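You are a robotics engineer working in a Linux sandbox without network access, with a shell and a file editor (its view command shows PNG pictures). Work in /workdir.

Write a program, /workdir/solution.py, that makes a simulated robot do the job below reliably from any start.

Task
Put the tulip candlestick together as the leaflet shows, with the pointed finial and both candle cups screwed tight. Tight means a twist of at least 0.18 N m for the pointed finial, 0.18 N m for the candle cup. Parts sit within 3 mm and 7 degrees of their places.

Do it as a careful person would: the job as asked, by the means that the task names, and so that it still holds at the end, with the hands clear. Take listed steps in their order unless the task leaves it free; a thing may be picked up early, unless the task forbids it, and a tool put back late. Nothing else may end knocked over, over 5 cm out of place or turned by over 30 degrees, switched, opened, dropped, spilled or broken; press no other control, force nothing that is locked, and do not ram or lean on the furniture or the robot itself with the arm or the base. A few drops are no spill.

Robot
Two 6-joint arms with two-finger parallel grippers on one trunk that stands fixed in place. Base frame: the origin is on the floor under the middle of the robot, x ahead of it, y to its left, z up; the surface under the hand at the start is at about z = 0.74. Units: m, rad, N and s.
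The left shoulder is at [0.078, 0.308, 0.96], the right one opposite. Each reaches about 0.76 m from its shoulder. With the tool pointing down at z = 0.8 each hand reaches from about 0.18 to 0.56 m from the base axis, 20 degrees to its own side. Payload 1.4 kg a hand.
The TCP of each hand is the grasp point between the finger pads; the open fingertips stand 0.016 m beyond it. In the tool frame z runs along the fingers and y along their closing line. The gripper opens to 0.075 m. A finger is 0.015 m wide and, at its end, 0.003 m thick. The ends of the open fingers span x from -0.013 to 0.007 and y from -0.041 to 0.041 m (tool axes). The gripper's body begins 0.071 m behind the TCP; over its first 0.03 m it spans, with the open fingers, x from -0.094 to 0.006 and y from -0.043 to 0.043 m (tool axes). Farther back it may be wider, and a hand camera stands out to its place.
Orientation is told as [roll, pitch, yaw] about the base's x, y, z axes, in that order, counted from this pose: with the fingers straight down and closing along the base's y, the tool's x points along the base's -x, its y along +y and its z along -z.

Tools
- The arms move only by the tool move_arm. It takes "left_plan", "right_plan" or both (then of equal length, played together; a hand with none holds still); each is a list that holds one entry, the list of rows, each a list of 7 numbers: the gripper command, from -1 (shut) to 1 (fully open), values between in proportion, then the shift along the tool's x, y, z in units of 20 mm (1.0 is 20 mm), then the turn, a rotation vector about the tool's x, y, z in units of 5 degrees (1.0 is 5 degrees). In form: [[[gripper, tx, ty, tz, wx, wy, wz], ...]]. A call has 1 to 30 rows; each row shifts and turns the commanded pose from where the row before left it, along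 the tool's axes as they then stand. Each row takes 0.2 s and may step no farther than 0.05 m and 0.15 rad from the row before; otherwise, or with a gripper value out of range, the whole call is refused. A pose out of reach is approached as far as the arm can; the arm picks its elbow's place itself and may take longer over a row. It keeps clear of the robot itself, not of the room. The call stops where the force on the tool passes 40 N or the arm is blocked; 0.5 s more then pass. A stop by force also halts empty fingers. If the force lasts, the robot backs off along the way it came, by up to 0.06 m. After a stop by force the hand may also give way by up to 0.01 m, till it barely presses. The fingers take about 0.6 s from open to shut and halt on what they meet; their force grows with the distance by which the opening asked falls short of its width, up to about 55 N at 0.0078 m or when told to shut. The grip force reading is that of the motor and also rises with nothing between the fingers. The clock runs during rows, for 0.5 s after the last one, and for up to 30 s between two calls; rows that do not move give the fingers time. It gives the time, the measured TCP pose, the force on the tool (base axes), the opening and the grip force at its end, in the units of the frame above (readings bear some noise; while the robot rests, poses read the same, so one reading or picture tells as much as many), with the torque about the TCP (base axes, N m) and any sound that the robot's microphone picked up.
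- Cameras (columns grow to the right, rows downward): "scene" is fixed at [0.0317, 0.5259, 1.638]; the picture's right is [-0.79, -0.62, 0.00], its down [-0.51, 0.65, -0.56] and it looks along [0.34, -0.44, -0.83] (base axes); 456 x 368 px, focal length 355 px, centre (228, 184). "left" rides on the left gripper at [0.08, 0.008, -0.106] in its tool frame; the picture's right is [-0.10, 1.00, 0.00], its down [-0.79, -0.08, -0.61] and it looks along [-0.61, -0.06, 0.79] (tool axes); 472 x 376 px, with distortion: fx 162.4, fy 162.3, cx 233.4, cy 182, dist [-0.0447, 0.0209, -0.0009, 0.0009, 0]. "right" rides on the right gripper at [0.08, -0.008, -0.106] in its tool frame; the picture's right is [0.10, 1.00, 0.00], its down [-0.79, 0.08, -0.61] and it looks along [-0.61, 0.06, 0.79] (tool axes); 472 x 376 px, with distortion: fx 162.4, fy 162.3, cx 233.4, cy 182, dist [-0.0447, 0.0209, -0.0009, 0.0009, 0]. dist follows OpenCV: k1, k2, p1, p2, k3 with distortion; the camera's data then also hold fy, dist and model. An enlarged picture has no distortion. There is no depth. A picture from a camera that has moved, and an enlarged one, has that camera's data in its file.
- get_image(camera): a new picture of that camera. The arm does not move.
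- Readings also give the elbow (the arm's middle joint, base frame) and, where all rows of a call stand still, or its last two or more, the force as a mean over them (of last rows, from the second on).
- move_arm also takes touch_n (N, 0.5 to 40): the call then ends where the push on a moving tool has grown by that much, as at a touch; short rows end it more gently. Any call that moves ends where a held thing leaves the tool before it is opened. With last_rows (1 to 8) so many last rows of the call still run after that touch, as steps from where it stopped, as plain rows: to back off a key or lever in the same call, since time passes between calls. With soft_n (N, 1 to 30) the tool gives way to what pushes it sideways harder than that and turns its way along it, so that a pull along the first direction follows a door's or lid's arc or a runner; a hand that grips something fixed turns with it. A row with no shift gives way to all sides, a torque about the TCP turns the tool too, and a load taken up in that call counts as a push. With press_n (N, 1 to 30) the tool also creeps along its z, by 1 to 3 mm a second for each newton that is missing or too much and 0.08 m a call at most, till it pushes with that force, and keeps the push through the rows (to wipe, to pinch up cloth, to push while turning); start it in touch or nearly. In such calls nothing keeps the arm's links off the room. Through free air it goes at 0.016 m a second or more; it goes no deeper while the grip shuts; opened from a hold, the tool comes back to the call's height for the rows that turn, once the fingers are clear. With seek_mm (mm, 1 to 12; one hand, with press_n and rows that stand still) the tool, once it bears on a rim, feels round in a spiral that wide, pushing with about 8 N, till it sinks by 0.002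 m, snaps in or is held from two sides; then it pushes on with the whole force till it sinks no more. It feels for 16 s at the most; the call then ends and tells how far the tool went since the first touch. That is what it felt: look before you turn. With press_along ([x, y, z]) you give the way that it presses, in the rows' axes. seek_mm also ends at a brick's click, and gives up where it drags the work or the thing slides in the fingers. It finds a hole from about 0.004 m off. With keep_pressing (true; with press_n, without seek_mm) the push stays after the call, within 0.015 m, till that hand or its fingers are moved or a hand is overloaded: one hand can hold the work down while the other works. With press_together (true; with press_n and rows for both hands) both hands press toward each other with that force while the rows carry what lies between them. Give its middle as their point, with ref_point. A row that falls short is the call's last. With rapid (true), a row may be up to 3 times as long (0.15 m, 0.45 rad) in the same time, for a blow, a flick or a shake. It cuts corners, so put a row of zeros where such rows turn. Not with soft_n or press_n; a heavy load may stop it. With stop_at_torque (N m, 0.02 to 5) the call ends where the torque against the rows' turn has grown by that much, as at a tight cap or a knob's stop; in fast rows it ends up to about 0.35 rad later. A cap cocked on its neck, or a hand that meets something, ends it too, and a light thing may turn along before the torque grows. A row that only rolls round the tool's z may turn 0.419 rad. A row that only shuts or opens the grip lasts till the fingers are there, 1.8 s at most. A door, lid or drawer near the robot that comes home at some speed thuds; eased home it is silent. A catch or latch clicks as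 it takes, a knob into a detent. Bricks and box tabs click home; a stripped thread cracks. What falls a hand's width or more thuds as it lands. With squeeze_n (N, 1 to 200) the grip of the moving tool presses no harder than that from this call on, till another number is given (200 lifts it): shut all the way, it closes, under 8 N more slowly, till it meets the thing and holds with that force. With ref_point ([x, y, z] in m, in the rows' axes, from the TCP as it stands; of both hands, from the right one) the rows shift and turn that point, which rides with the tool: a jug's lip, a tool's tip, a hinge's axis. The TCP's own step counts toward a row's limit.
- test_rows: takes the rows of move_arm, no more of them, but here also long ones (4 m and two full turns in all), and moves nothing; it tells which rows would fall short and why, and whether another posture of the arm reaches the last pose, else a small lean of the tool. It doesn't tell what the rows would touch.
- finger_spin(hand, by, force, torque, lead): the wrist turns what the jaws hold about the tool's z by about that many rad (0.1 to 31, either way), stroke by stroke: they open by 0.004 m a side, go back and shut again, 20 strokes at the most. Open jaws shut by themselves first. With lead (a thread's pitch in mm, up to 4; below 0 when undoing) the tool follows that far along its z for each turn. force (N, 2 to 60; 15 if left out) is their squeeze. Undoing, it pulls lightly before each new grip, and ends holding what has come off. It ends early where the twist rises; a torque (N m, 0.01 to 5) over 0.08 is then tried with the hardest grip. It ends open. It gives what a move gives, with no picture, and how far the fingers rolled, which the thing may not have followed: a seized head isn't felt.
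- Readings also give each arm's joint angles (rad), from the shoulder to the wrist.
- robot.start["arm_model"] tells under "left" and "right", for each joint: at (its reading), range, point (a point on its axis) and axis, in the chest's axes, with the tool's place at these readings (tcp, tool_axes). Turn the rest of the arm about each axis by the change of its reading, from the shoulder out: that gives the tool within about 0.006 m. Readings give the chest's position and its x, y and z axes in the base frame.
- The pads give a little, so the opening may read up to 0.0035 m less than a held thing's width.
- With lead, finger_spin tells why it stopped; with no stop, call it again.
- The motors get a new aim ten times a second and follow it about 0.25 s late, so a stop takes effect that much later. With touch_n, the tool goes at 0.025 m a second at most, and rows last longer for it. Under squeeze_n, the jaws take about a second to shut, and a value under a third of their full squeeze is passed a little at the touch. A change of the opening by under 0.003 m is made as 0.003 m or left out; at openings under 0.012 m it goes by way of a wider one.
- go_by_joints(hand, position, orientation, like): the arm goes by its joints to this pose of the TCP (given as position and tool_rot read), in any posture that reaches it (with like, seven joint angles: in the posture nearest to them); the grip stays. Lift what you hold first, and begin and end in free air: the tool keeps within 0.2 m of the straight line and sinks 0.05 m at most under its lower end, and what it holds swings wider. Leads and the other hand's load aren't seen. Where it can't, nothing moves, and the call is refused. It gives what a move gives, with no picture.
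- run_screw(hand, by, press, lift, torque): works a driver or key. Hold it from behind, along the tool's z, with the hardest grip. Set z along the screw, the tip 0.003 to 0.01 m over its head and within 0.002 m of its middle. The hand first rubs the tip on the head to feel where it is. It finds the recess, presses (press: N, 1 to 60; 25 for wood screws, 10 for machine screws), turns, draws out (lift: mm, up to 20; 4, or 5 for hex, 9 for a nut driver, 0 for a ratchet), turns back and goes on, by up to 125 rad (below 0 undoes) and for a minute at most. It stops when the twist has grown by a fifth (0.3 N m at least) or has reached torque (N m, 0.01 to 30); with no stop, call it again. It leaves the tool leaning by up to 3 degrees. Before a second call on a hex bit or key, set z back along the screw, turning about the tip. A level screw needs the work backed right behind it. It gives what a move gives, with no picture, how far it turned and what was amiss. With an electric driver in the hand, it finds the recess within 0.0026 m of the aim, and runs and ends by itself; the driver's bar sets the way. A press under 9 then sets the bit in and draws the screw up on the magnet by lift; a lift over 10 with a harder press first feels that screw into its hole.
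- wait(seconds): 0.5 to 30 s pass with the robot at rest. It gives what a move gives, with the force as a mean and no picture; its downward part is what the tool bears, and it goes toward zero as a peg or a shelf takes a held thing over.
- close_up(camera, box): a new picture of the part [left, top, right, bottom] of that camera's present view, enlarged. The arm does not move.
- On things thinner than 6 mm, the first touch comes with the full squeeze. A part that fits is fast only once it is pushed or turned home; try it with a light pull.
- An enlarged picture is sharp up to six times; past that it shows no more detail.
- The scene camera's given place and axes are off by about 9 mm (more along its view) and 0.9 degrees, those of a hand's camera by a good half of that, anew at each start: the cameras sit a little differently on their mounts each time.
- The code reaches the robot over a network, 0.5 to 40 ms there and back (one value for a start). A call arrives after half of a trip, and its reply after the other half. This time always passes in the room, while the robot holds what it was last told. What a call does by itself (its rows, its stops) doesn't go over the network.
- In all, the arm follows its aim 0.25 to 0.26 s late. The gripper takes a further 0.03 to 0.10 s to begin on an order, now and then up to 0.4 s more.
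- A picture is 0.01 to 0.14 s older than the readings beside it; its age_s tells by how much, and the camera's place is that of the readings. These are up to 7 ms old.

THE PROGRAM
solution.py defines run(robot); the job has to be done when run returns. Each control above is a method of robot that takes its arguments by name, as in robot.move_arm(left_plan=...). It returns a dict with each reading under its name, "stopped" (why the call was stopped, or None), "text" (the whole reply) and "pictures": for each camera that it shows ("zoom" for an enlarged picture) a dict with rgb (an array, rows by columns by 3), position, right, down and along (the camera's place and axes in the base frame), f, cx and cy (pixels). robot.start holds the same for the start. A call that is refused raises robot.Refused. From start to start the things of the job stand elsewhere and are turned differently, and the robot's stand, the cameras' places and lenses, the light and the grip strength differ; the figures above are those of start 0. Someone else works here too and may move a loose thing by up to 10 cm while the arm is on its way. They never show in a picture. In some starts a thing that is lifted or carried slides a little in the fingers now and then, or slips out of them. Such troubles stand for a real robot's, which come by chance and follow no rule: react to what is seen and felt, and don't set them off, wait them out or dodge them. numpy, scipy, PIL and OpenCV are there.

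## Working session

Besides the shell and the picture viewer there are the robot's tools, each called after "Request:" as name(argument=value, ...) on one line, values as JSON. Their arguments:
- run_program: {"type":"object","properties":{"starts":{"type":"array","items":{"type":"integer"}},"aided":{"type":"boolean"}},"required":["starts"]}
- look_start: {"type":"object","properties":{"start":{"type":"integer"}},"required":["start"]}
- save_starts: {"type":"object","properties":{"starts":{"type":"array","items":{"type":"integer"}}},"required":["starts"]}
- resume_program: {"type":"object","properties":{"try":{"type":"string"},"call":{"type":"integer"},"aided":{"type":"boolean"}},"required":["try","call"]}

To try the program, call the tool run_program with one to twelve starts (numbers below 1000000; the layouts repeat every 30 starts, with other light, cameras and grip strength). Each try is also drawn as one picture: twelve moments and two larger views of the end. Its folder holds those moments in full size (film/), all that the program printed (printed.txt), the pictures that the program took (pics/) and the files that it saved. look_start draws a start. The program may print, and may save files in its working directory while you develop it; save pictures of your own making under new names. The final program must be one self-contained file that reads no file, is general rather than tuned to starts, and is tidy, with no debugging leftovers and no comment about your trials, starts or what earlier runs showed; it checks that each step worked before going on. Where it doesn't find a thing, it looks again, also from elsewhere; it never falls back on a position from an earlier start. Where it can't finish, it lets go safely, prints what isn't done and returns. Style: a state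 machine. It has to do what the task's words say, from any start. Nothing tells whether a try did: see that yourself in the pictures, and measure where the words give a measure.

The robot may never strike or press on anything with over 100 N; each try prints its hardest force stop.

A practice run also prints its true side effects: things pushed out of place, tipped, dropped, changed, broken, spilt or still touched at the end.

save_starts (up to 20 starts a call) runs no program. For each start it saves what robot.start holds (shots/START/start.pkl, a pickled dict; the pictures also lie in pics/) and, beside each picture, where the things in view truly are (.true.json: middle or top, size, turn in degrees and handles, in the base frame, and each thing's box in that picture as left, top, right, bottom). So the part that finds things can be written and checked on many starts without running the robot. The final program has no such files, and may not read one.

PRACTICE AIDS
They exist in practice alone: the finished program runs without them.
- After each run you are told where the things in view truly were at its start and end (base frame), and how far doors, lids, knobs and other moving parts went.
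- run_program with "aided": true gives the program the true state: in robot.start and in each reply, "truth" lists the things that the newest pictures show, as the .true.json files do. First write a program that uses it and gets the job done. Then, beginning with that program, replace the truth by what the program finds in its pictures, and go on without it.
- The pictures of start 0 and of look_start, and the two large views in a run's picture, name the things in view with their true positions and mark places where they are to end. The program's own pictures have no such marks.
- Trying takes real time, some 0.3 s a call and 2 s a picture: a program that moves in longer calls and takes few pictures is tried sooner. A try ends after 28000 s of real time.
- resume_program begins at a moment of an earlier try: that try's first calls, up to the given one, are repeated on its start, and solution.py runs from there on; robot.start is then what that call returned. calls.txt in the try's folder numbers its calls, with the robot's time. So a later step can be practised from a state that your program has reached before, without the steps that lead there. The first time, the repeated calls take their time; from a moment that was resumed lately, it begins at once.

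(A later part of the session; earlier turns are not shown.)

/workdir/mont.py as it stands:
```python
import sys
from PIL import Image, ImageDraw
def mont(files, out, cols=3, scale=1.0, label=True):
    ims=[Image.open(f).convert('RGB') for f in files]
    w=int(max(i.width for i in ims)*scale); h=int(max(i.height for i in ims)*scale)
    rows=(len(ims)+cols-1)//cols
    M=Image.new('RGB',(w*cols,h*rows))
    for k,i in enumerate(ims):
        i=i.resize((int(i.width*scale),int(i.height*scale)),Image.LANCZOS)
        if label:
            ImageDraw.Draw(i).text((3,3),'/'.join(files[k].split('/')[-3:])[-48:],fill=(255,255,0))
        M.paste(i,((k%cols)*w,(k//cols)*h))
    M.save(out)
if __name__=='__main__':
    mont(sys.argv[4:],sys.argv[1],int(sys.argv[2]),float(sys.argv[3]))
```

View /workdir/tmp/a.png

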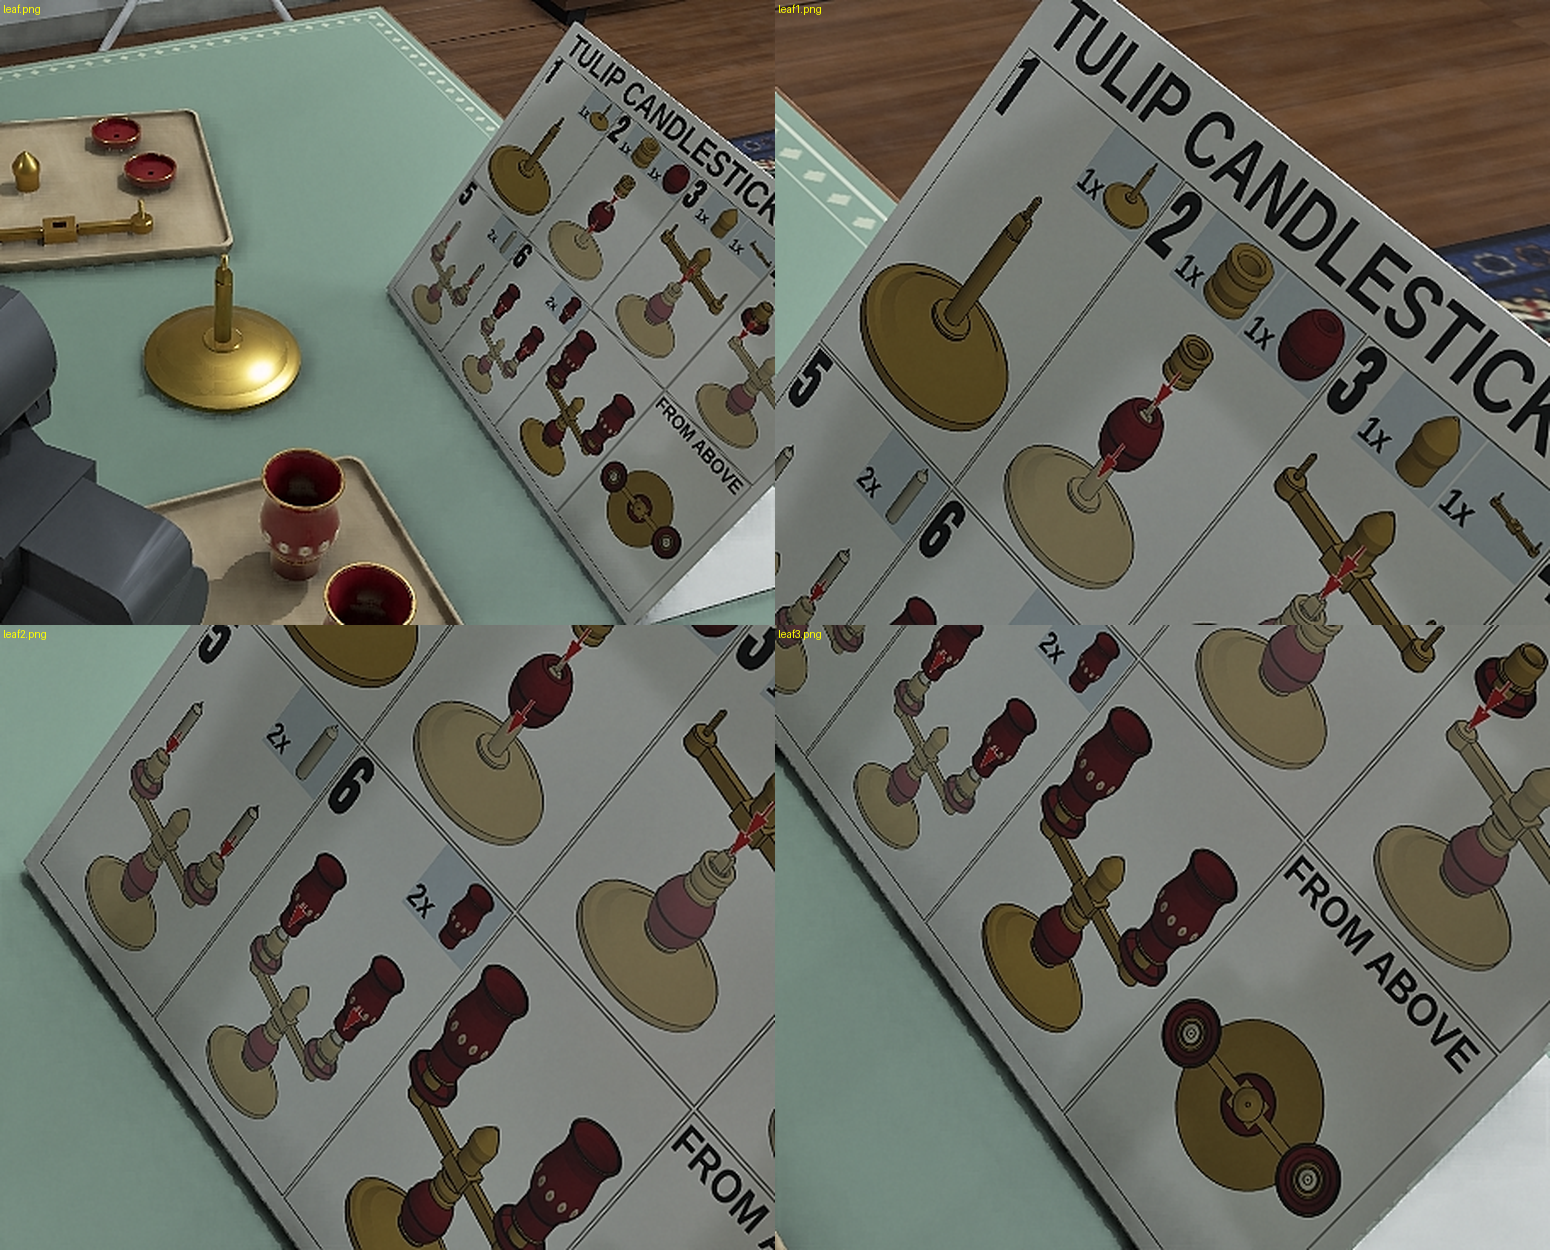

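View /workdir/tmp/b.png

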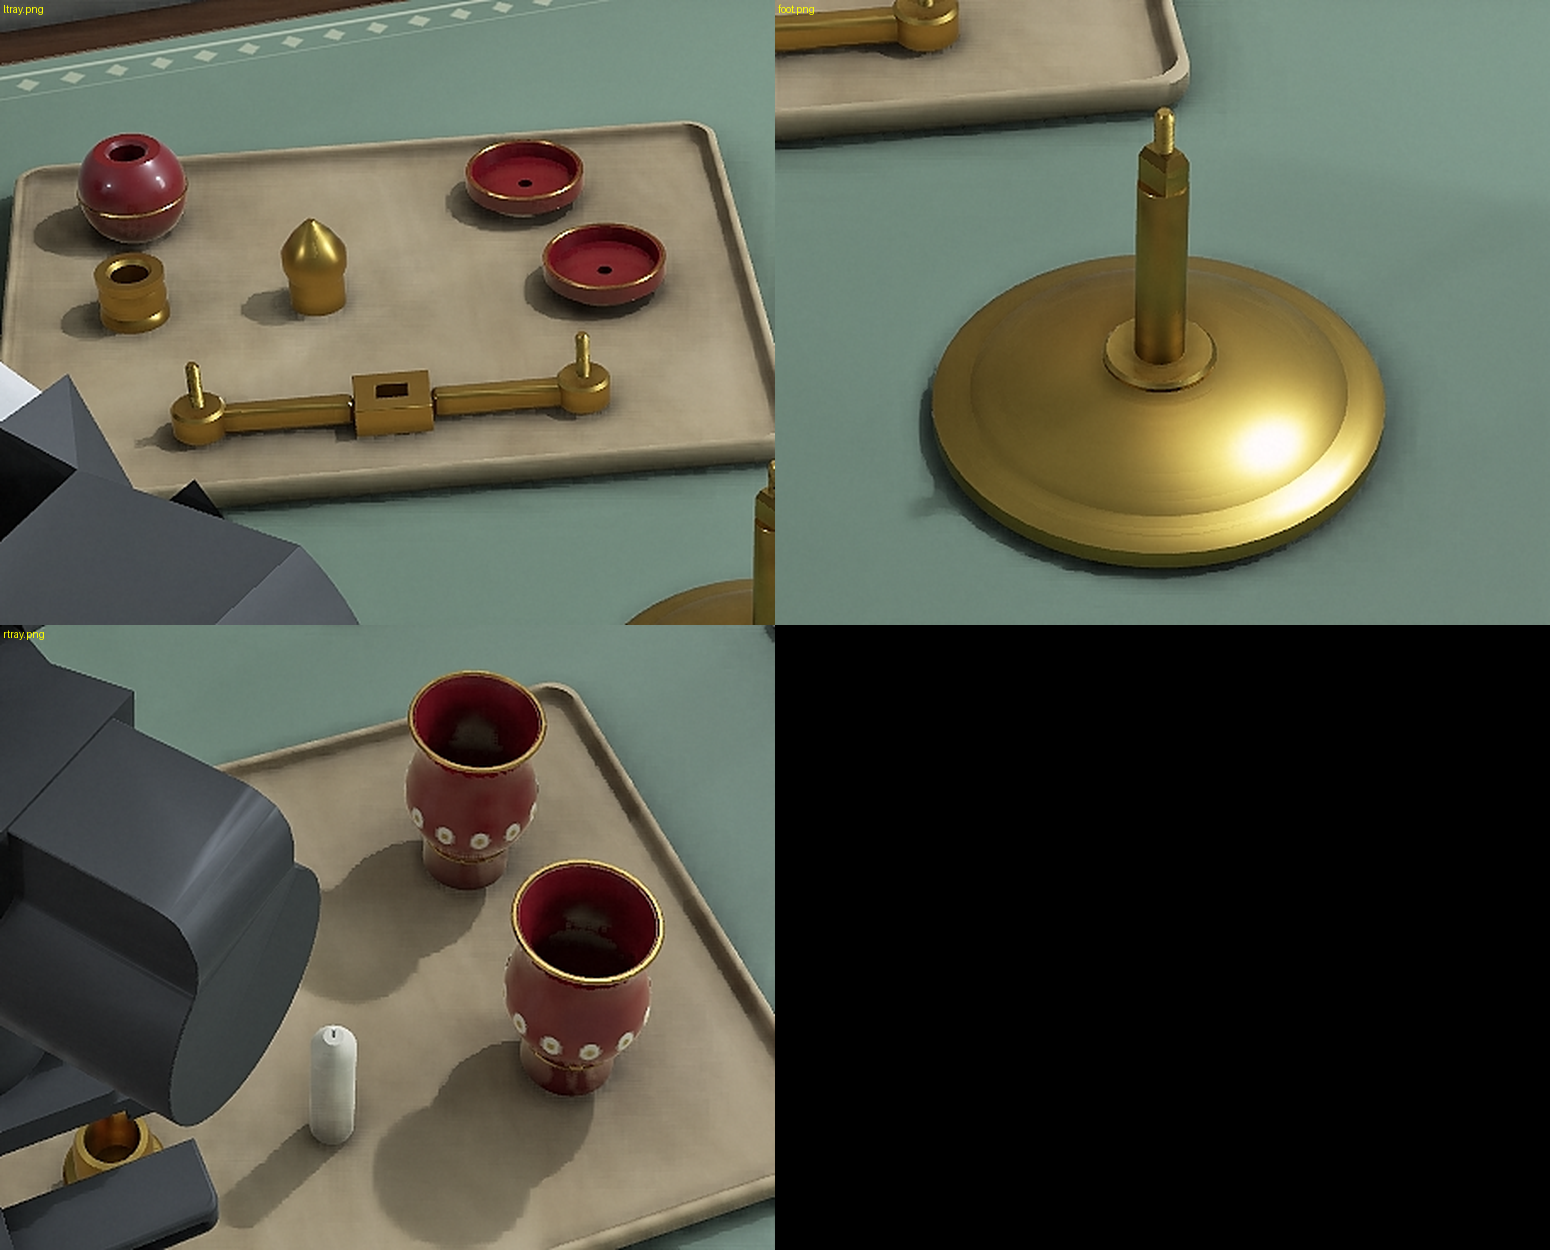

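```bash
cd /workdir; python3 mont.py tmp/a.png 4 1.0 $(for i in $(seq 0 15); do echo shots/$i/pics/000_scene.png; done); python3 mont.py tmp/b.png 4 1.0 $(for i in $(seq 16 29); do echo shots/$i/pics/000_scene.png; done)
cat > truth.py <<'EOF'
import json, numpy as np, pickle
def truth(s):
    T={}
    for c in ['scene','left','right']:
        for t in json.load(open(f'/workdir/shots/{s}/pics/000_{c}.true.json'))['things']:
            T[(t['name'],tuple(t['centre']))]=t
    return list(T.values())
if __name__=='__main__':
  for s in range(30):
    T=truth(s)
    st=pickle.load(open(f'shots/{s}/start.pkl','rb'))
    p=st['pictures']['scene']
    print(s,'cam',p['position'],p['f'],p['rgb'].shape, 'L',st['left_position'],'R',st['right_position'], st['pictures']['left']['f'])
    print('   ',' | '.join(f"{t['name'].split()[-1]} {t['centre'][0]:.3f},{t['centre'][1]:.3f}"+(f" y{t.get('yaw')}" if t['name'].split()[-1] in('foot','arm','tray') else '') for t in sorted(T,key=lambda t:t['name'])))
EOF
python3 truth.py
```

```text
0 cam [0.0317 0.5259 1.638 ] 355.4 (368, 456, 3) L [0.2869, 0.4249, 0.9612] R [0.3249, -0.2254, 0.9636] 162.4
    collar 0.269,0.386 | cup 0.283,-0.201 | cup 0.285,-0.313 | arm 0.390,0.297 y4.0 | foot 0.457,0.036 y-79.0 | dish 0.453,0.479 | dish 0.489,0.397 | tray 0.384,0.385 y-86.0 | finial 0.354,0.392 | ball 0.263,0.465 | tray 0.394,-0.255 y-89.0 | candle 0.373,-0.200 | candle 0.375,-0.311 | shade 0.478,-0.198 | shade 0.480,-0.310 | t-shirt 0.401,-0.559
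1 cam [ 0.2283 -0.8256  1.4684] 466.0 (368, 456, 3) L [0.3065, 0.3804, 0.9618] R [0.1914, -0.5244, 0.9639] 162.4
    collar 0.338,0.293 | cup 0.298,-0.297 | cup 0.296,-0.408 | arm 0.431,0.174 y-12.0 | foot 0.523,-0.059 y-69.0 | dish 0.540,0.332 | dish 0.553,0.244 | tray 0.449,0.260 y-102.0 | finial 0.421,0.276 | ball 0.354,0.370 | tray 0.407,-0.354 y-91.0 | candle 0.386,-0.410 | shade 0.493,-0.300 | shade 0.491,-0.411 | t-shirt 0.451,-0.659
2 cam [ 0.0323 -0.9458  2.199 ] 505.5 (368, 456, 3) L [0.282, 0.4344, 0.9612] R [0.3317, -0.2125, 0.9632] 162.4
    collar 0.251,0.389 | cup 0.266,-0.208 | cup 0.271,-0.320 | arm 0.381,0.313 y10.0 | foot 0.493,0.089 y-90.0 | dish 0.424,0.500 | dish 0.468,0.423 | tray 0.365,0.400 y-80.0 | finial 0.334,0.404 | ball 0.237,0.466 | tray 0.379,-0.259 y-88.0 | candle 0.356,-0.204 | candle 0.361,-0.316 | shade 0.461,-0.200 | shade 0.466,-0.312 | t-shirt 0.401,-0.559
3 cam [ 0.2509 -0.6854  1.3569] 440.3 (368, 456, 3) L [0.285, 0.4301, 0.9617] R [0.3223, -0.2277, 0.9932] 162.4
    collar 0.362,0.401 | cup 0.352,-0.210 | cup 0.359,-0.322 | arm 0.451,0.279 y-13.0 | foot 0.557,0.041 y-114.0 | dish 0.565,0.434 | dish 0.575,0.345 | tray 0.471,0.365 y-103.0 | finial 0.444,0.381 | ball 0.380,0.478 | tray 0.465,-0.259 y-86.0 | candle 0.442,-0.205 | candle 0.449,-0.316 | shade 0.546,-0.198 | shade 0.553,-0.309 | t-shirt 0.501,-0.559
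4 cam [-0.1851 -0.5784  1.8142] 505.5 (368, 456, 3) L [0.2847, 0.4342, 1.0195] R [0.3493, -0.2442, 0.9629] 162.4
    collar 0.278,0.366 | cup 0.277,-0.206 | cup 0.285,-0.317 | arm 0.405,0.284 y8.0 | foot 0.477,0.087 y-70.0 | dish 0.456,0.469 | dish 0.497,0.390 | tray 0.393,0.372 y-82.0 | finial 0.363,0.377 | ball 0.268,0.444 | tray 0.391,-0.254 y-86.0 | candle 0.367,-0.199 | candle 0.375,-0.311 | shade 0.472,-0.192 | shade 0.480,-0.303 | t-shirt 0.401,-0.559
5 cam [ 0.094  -0.4373  1.7482] 460.7 (368, 456, 3) L [0.2809, 0.4342, 0.9618] R [0.2399, -0.4881, 1.0117] 162.4
    collar 0.347,0.401 | cup 0.365,-0.231 | cup 0.385,-0.340 | arm 0.468,0.311 y4.0 | foot 0.572,0.057 y-77.0 | dish 0.531,0.492 | dish 0.567,0.411 | tray 0.462,0.399 y-86.0 | finial 0.432,0.406 | ball 0.342,0.480 | tray 0.483,-0.265 y-79.0 | candle 0.453,-0.214 | candle 0.474,-0.324 | shade 0.556,-0.194 | shade 0.577,-0.304 | t-shirt 0.501,-0.559
6 cam [ 0.3293 -0.6199  1.5679] 369.0 (368, 456, 3) L [0.3011, 0.3997, 0.962] R [0.2903, -0.2653, 0.9631] 162.4
    collar 0.319,0.352 | cup 0.289,-0.262 | cup 0.286,-0.373 | arm 0.422,0.241 y-7.0 | foot 0.510,-0.011 y-69.0 | dish 0.517,0.408 | dish 0.537,0.321 | tray 0.432,0.329 y-97.0 | finial 0.403,0.342 | ball 0.328,0.430 | tray 0.398,-0.320 y-91.0 | candle 0.379,-0.264 | candle 0.376,-0.375 | shade 0.484,-0.266 | shade 0.481,-0.378 | t-shirt 0.451,-0.609
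7 cam [ 0.0531 -0.75    1.7951] 505.5 (368, 456, 3) L [0.2839, 0.4323, 0.9621] R [0.3259, -0.2233, 0.9634] 162.4
    collar 0.332,0.366 | cup 0.328,-0.195 | cup 0.322,-0.306 | arm 0.454,0.277 y4.0 | foot 0.539,0.062 y-116.0 | dish 0.516,0.459 | dish 0.552,0.378 | tray 0.447,0.365 y-86.0 | finial 0.417,0.372 | ball 0.326,0.445 | tray 0.435,-0.257 y-93.0 | candle 0.418,-0.200 | candle 0.412,-0.311 | shade 0.523,-0.206 | shade 0.516,-0.318 | t-shirt 0.451,-0.559
8 cam [-0.4729  0.8219  2.1171] 505.5 (368, 456, 3) L [0.2885, 0.4252, 0.962] R [0.2322, -0.4961, 0.9923] 162.4
    collar 0.357,0.370 | cup 0.389,-0.195 | cup 0.367,-0.304 | arm 0.466,0.266 y-3.0 | foot 0.569,0.031 y-62.0 | dish 0.551,0.438 | dish 0.576,0.353 | tray 0.471,0.354 y-93.0 | finial 0.442,0.365 | ball 0.361,0.449 | tray 0.486,-0.272 y-102.0 | candle 0.477,-0.213 | candle 0.455,-0.322 | shade 0.580,-0.234 | shade 0.558,-0.343 | t-shirt 0.501,-0.559
9 cam [ 0.1255 -0.7091  1.9701] 505.5 (368, 456, 3) L [0.3028, 0.3891, 0.9597] R [0.3484, -0.3549, 0.9634] 162.4
    collar 0.328,0.278 | cup 0.314,-0.318 | cup 0.313,-0.429 | arm 0.465,0.214 y15.0 | foot 0.538,-0.012 y-111.0 | dish 0.491,0.404 | dish 0.542,0.331 | tray 0.442,0.299 y-75.0 | finial 0.410,0.300 | ball 0.308,0.354 | tray 0.424,-0.374 y-90.0 | candle 0.404,-0.318 | candle 0.403,-0.430 | shade 0.509,-0.319 | shade 0.508,-0.430 | t-shirt 0.451,-0.659
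10 cam [0.3508 0.7872 1.5184] 342.1 (368, 456, 3) L [0.2833, 0.4313, 0.9604] R [0.279, -0.1825, 1.007] 162.4
    collar 0.367,0.360 | cup 0.344,-0.205 | cup 0.346,-0.316 | arm 0.506,0.301 y18.0 | foot 0.570,0.042 y-93.0 | dish 0.524,0.492 | dish 0.578,0.422 | tray 0.479,0.386 y-72.0 | finial 0.448,0.385 | ball 0.343,0.435 | tray 0.455,-0.259 y-89.0 | candle 0.434,-0.203 | candle 0.436,-0.315 | shade 0.539,-0.201 | shade 0.541,-0.313
11 cam [ 0.0212 -0.6636  1.8712] 505.5 (368, 456, 3) L [0.2957, 0.4119, 0.9614] R [0.3125, -0.2388, 1.0038] 162.4
    collar 0.352,0.350 | cup 0.352,-0.257 | cup 0.354,-0.369 | arm 0.465,0.250 y-1.0 | foot 0.535,0.017 y-79.0 | dish 0.544,0.425 | dish 0.572,0.341 | tray 0.467,0.338 y-91.0 | finial 0.437,0.348 | ball 0.354,0.429 | tray 0.463,-0.310 y-89.0 | candle 0.442,-0.255 | candle 0.444,-0.367 | shade 0.547,-0.253 | shade 0.549,-0.364
12 cam [-0.4315 -0.7558  2.1043] 505.5 (368, 456, 3) L [0.29, 0.4253, 0.9621] R [0.3283, -0.2186, 0.9634] 162.4
    collar 0.269,0.380 | cup 0.276,-0.232 | cup 0.284,-0.343 | arm 0.377,0.273 y-4.0 | foot 0.474,0.073 y-75.0 | dish 0.465,0.444 | dish 0.488,0.358 | tray 0.383,0.361 y-94.0 | finial 0.354,0.373 | ball 0.276,0.458 | tray 0.390,-0.280 y-86.0 | candle 0.366,-0.225 | candle 0.374,-0.337 | shade 0.471,-0.218 | shade 0.478,-0.329 | t-shirt 0.401,-0.559
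13 cam [0.0593 1.8761 2.0609] 505.5 (368, 456, 3) L [0.2816, 0.4309, 0.961] R [0.2401, -0.4892, 0.9901] 162.4
    collar 0.357,0.360 | cup 0.359,-0.191 | cup 0.348,-0.302 | arm 0.478,0.270 y4.0 | foot 0.581,0.070 y-117.0 | dish 0.541,0.452 | dish 0.577,0.370 | tray 0.472,0.359 y-86.0 | finial 0.442,0.366 | ball 0.352,0.439 | tray 0.463,-0.258 y-96.0 | candle 0.449,-0.200 | shade 0.553,-0.211 | shade 0.542,-0.322 | t-shirt 0.501,-0.559
14 cam [-0.0856 -0.5676  1.8599] 505.5 (368, 456, 3) L [0.2857, 0.4315, 0.9941] R [0.3225, -0.227, 0.963] 162.4
    collar 0.349,0.392 | cup 0.373,-0.213 | cup 0.374,-0.325 | arm 0.465,0.296 y1.0 | foot 0.572,0.043 y-98.0 | dish 0.537,0.474 | dish 0.569,0.391 | tray 0.464,0.384 y-89.0 | finial 0.434,0.393 | ball 0.347,0.471 | tray 0.484,-0.268 y-89.0 | candle 0.463,-0.212 | candle 0.464,-0.324 | shade 0.568,-0.211 | shade 0.569,-0.323 | t-shirt 0.501,-0.559
15 cam [-0.2325  0.8932  2.1572] 505.5 (368, 456, 3) L [0.3012, 0.4002, 0.9617] R [0.3163, -0.2982, 0.9941] 162.4
    collar 0.306,0.338 | cup 0.309,-0.256 | cup 0.303,-0.368 | arm 0.415,0.234 y-3.0 | foot 0.495,-0.013 y-81.0 | dish 0.500,0.406 | dish 0.525,0.321 | tray 0.420,0.323 y-93.0 | finial 0.391,0.334 | ball 0.310,0.417 | tray 0.416,-0.318 y-93.0 | candle 0.399,-0.261 | candle 0.393,-0.372 | shade 0.504,-0.266 | shade 0.498,-0.378 | t-shirt 0.451,-0.609
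16 cam [ 0.4353 -0.6683  1.5436] 391.3 (368, 456, 3) L [0.2962, 0.4052, 0.9612] R [0.3083, -0.2457, 0.9631] 162.4
    collar 0.376,0.342 | cup 0.384,-0.257 | cup 0.370,-0.367 | arm 0.474,0.227 y-9.0 | foot 0.566,-0.012 y-120.0 | dish 0.576,0.390 | dish 0.593,0.303 | tray 0.488,0.315 y-99.0 | finial 0.460,0.328 | ball 0.388,0.420 | tray 0.486,-0.325 y-97.0 | candle 0.473,-0.267 | candle 0.460,-0.378 | shade 0.577,-0.279 | shade 0.564,-0.390
17 cam [ 0.2137 -0.7114  1.9635] 505.5 (368, 456, 3) L [0.2968, 0.4016, 0.9618] R [0.3267, -0.2201, 0.9632] 162.4
    collar 0.340,0.347 | cup 0.303,-0.249 | cup 0.299,-0.361 | arm 0.430,0.226 y-13.0 | foot 0.487,0.001 y-74.0 | dish 0.543,0.381 | dish 0.553,0.293 | tray 0.450,0.312 y-103.0 | finial 0.423,0.328 | ball 0.358,0.424 | tray 0.411,-0.309 y-92.0 | candle 0.393,-0.252 | candle 0.389,-0.364 | shade 0.498,-0.256 | shade 0.494,-0.368
18 cam [-0.1898  0.9759  2.2321] 505.5 (368, 456, 3) L [0.2856, 0.4269, 0.9838] R [0.2347, -0.4942, 1.008] 162.4
    collar 0.378,0.403 | cup 0.338,-0.230 | cup 0.339,-0.342 | arm 0.496,0.309 y1.0 | foot 0.586,0.051 y-116.0 | dish 0.566,0.487 | dish 0.598,0.404 | tray 0.493,0.397 y-89.0 | finial 0.463,0.406 | ball 0.376,0.482 | tray 0.449,-0.285 y-89.0 | candle 0.428,-0.229 | candle 0.429,-0.341 | shade 0.533,-0.228 | shade 0.534,-0.340 | t-shirt 0.501,-0.559
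19 cam [0.1851 0.9023 1.8721] 478.4 (368, 456, 3) L [0.2813, 0.4341, 0.9612] R [0.2397, -0.4885, 0.9619] 162.4
    collar 0.352,0.351 | cup 0.377,-0.203 | cup 0.377,-0.315 | arm 0.482,0.274 y10.0 | foot 0.532,0.080 y-95.0 | dish 0.526,0.460 | dish 0.570,0.383 | tray 0.467,0.361 y-80.0 | finial 0.436,0.365 | ball 0.339,0.429 | tray 0.487,-0.260 y-90.0 | candle 0.467,-0.204 | candle 0.467,-0.316 | shade 0.572,-0.205 | shade 0.572,-0.316 | t-shirt 0.501,-0.559
20 cam [0.07   1.2952 1.9545] 505.5 (368, 456, 3) L [0.2841, 0.4297, 0.961] R [0.3198, -0.2299, 0.9629] 162.4
    collar 0.355,0.378 | cup 0.344,-0.215 | cup 0.347,-0.326 | arm 0.454,0.265 y-9.0 | foot 0.586,0.051 y-109.0 | dish 0.555,0.428 | dish 0.572,0.341 | tray 0.468,0.352 y-99.0 | finial 0.439,0.366 | ball 0.367,0.457 | tray 0.455,-0.267 y-88.0 | candle 0.433,-0.212 | candle 0.437,-0.324 | shade 0.538,-0.209 | shade 0.542,-0.321 | t-shirt 0.501,-0.559
21 cam [ 0.3336 -0.5481  1.5954] 379.8 (368, 456, 3) L [0.2815, 0.4294, 0.9604] R [0.3169, -0.2334, 0.9633] 162.4
    collar 0.384,0.354 | cup 0.343,-0.202 | cup 0.342,-0.313 | arm 0.513,0.276 y9.0 | foot 0.573,0.047 y-82.0 | dish 0.560,0.462 | dish 0.602,0.384 | tray 0.499,0.363 y-81.0 | finial 0.468,0.367 | ball 0.372,0.433 | tray 0.453,-0.258 y-90.0 | candle 0.433,-0.202 | candle 0.432,-0.314 | shade 0.538,-0.203 | shade 0.537,-0.314 | t-shirt 0.501,-0.559
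22 cam [ 0.1371 -0.9607  1.6057] 505.5 (368, 456, 3) L [0.2871, 0.4269, 0.9616] R [0.3441, -0.1918, 0.9632] 162.4
    collar 0.303,0.352 | cup 0.294,-0.229 | cup 0.303,-0.340 | arm 0.432,0.273 y9.0 | foot 0.537,0.059 y-113.0 | dish 0.479,0.459 | dish 0.521,0.381 | tray 0.418,0.360 y-81.0 | finial 0.387,0.365 | ball 0.291,0.430 | tray 0.408,-0.276 y-86.0 | candle 0.384,-0.222 | candle 0.393,-0.333 | shade 0.489,-0.214 | shade 0.498,-0.325 | t-shirt 0.451,-0.559
23 cam [-0.4207 -0.8577  1.9684] 505.5 (368, 456, 3) L [0.2835, 0.4358, 0.9608] R [0.2993, -0.1472, 0.9867] 162.4
    collar 0.350,0.400 | cup 0.355,-0.223 | cup 0.367,-0.334 | arm 0.467,0.305 y1.0 | foot 0.548,0.064 y-85.0 | dish 0.538,0.483 | dish 0.570,0.400 | tray 0.465,0.393 y-89.0 | finial 0.435,0.402 | ball 0.348,0.479 | tray 0.470,-0.267 y-84.0 | candle 0.445,-0.214 | candle 0.456,-0.325 | shade 0.549,-0.203 | shade 0.561,-0.314
24 cam [-0.0763  0.6874  1.849 ] 499.1 (368, 456, 3) L [0.2954, 0.4072, 0.9591] R [0.3162, -0.2374, 0.9917] 162.4
    collar 0.321,0.342 | cup 0.318,-0.257 | cup 0.314,-0.368 | arm 0.432,0.240 y-2.0 | foot 0.530,0.020 y-122.0 | dish 0.514,0.413 | dish 0.541,0.328 | tray 0.436,0.328 y-92.0 | finial 0.406,0.338 | ball 0.324,0.421 | tray 0.426,-0.316 y-92.0 | candle 0.408,-0.260 | candle 0.404,-0.372 | shade 0.513,-0.264 | shade 0.509,-0.375 | t-shirt 0.451,-0.609
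25 cam [0.204  0.7149 1.5461] 332.8 (368, 456, 3) L [0.2841, 0.4362, 0.9617] R [0.3196, -0.2315, 0.9628] 162.4
    collar 0.369,0.398 | cup 0.341,-0.225 | cup 0.341,-0.337 | arm 0.494,0.313 y6.0 | foot 0.556,0.083 y-94.0 | dish 0.549,0.497 | dish 0.588,0.418 | tray 0.484,0.401 y-84.0 | finial 0.453,0.407 | ball 0.360,0.476 | tray 0.451,-0.281 y-90.0 | candle 0.431,-0.225 | candle 0.431,-0.337 | shade 0.536,-0.225 | shade 0.536,-0.336 | t-shirt 0.501,-0.559
26 cam [-0.1231 -0.9073  2.1507] 505.5 (368, 456, 3) L [0.293, 0.4145, 0.9978] R [0.3186, -0.2315, 1.0206] 162.4
    collar 0.350,0.343 | cup 0.337,-0.251 | cup 0.334,-0.362 | arm 0.452,0.232 y-7.0 | foot 0.595,0.036 y-110.0 | dish 0.548,0.398 | dish 0.568,0.311 | tray 0.463,0.320 y-97.0 | finial 0.434,0.332 | ball 0.360,0.421 | tray 0.445,-0.309 y-92.0 | candle 0.427,-0.253 | candle 0.424,-0.365 | shade 0.532,-0.256 | shade 0.529,-0.368
27 cam [ 0.2698 -0.1524  1.876 ] 397.4 (368, 456, 3) L [0.2836, 0.4334, 0.9622] R [0.2394, -0.491, 0.9619] 162.4
    collar 0.385,0.377 | cup 0.358,-0.192 | cup 0.344,-0.303 | arm 0.484,0.262 y-9.0 | foot 0.574,0.077 y-77.0 | dish 0.585,0.425 | dish 0.602,0.338 | tray 0.497,0.350 y-99.0 | finial 0.469,0.363 | ball 0.398,0.455 | tray 0.460,-0.262 y-97.0 | candle 0.447,-0.204 | candle 0.433,-0.315 | shade 0.551,-0.217 | shade 0.537,-0.328 | t-shirt 0.501,-0.559
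28 cam [ 0.0371 -1.1128  1.1226] 505.5 (368, 456, 3) L [0.2873, 0.4246, 0.9945] R [0.3702, -0.248, 0.9631] 162.4
    collar 0.304,0.379 | cup 0.328,-0.214 | cup 0.324,-0.325 | arm 0.425,0.289 y4.0 | foot 0.510,0.044 y-69.0 | dish 0.488,0.471 | dish 0.523,0.390 | tray 0.419,0.377 y-86.0 | finial 0.388,0.385 | ball 0.298,0.457 | tray 0.436,-0.274 y-92.0 | candle 0.418,-0.217 | candle 0.414,-0.329 | shade 0.523,-0.221 | shade 0.519,-0.333 | t-shirt 0.451,-0.559
29 cam [-0.0123 -0.6174  1.9089] 505.5 (368, 456, 3) L [0.2883, 0.4256, 0.9607] R [0.3513, -0.2364, 0.9635] 162.4
    collar 0.311,0.401 | cup 0.311,-0.216 | cup 0.303,-0.327 | arm 0.410,0.287 y-9.0 | foot 0.509,0.058 y-126.0 | dish 0.511,0.450 | dish 0.528,0.363 | tray 0.423,0.374 y-99.0 | finial 0.395,0.388 | ball 0.323,0.479 | tray 0.417,-0.280 y-94.0 | candle 0.401,-0.223 | candle 0.393,-0.334 | shade 0.506,-0.231 | shade 0.497,-0.342 | t-shirt 0.451,-0.559
```

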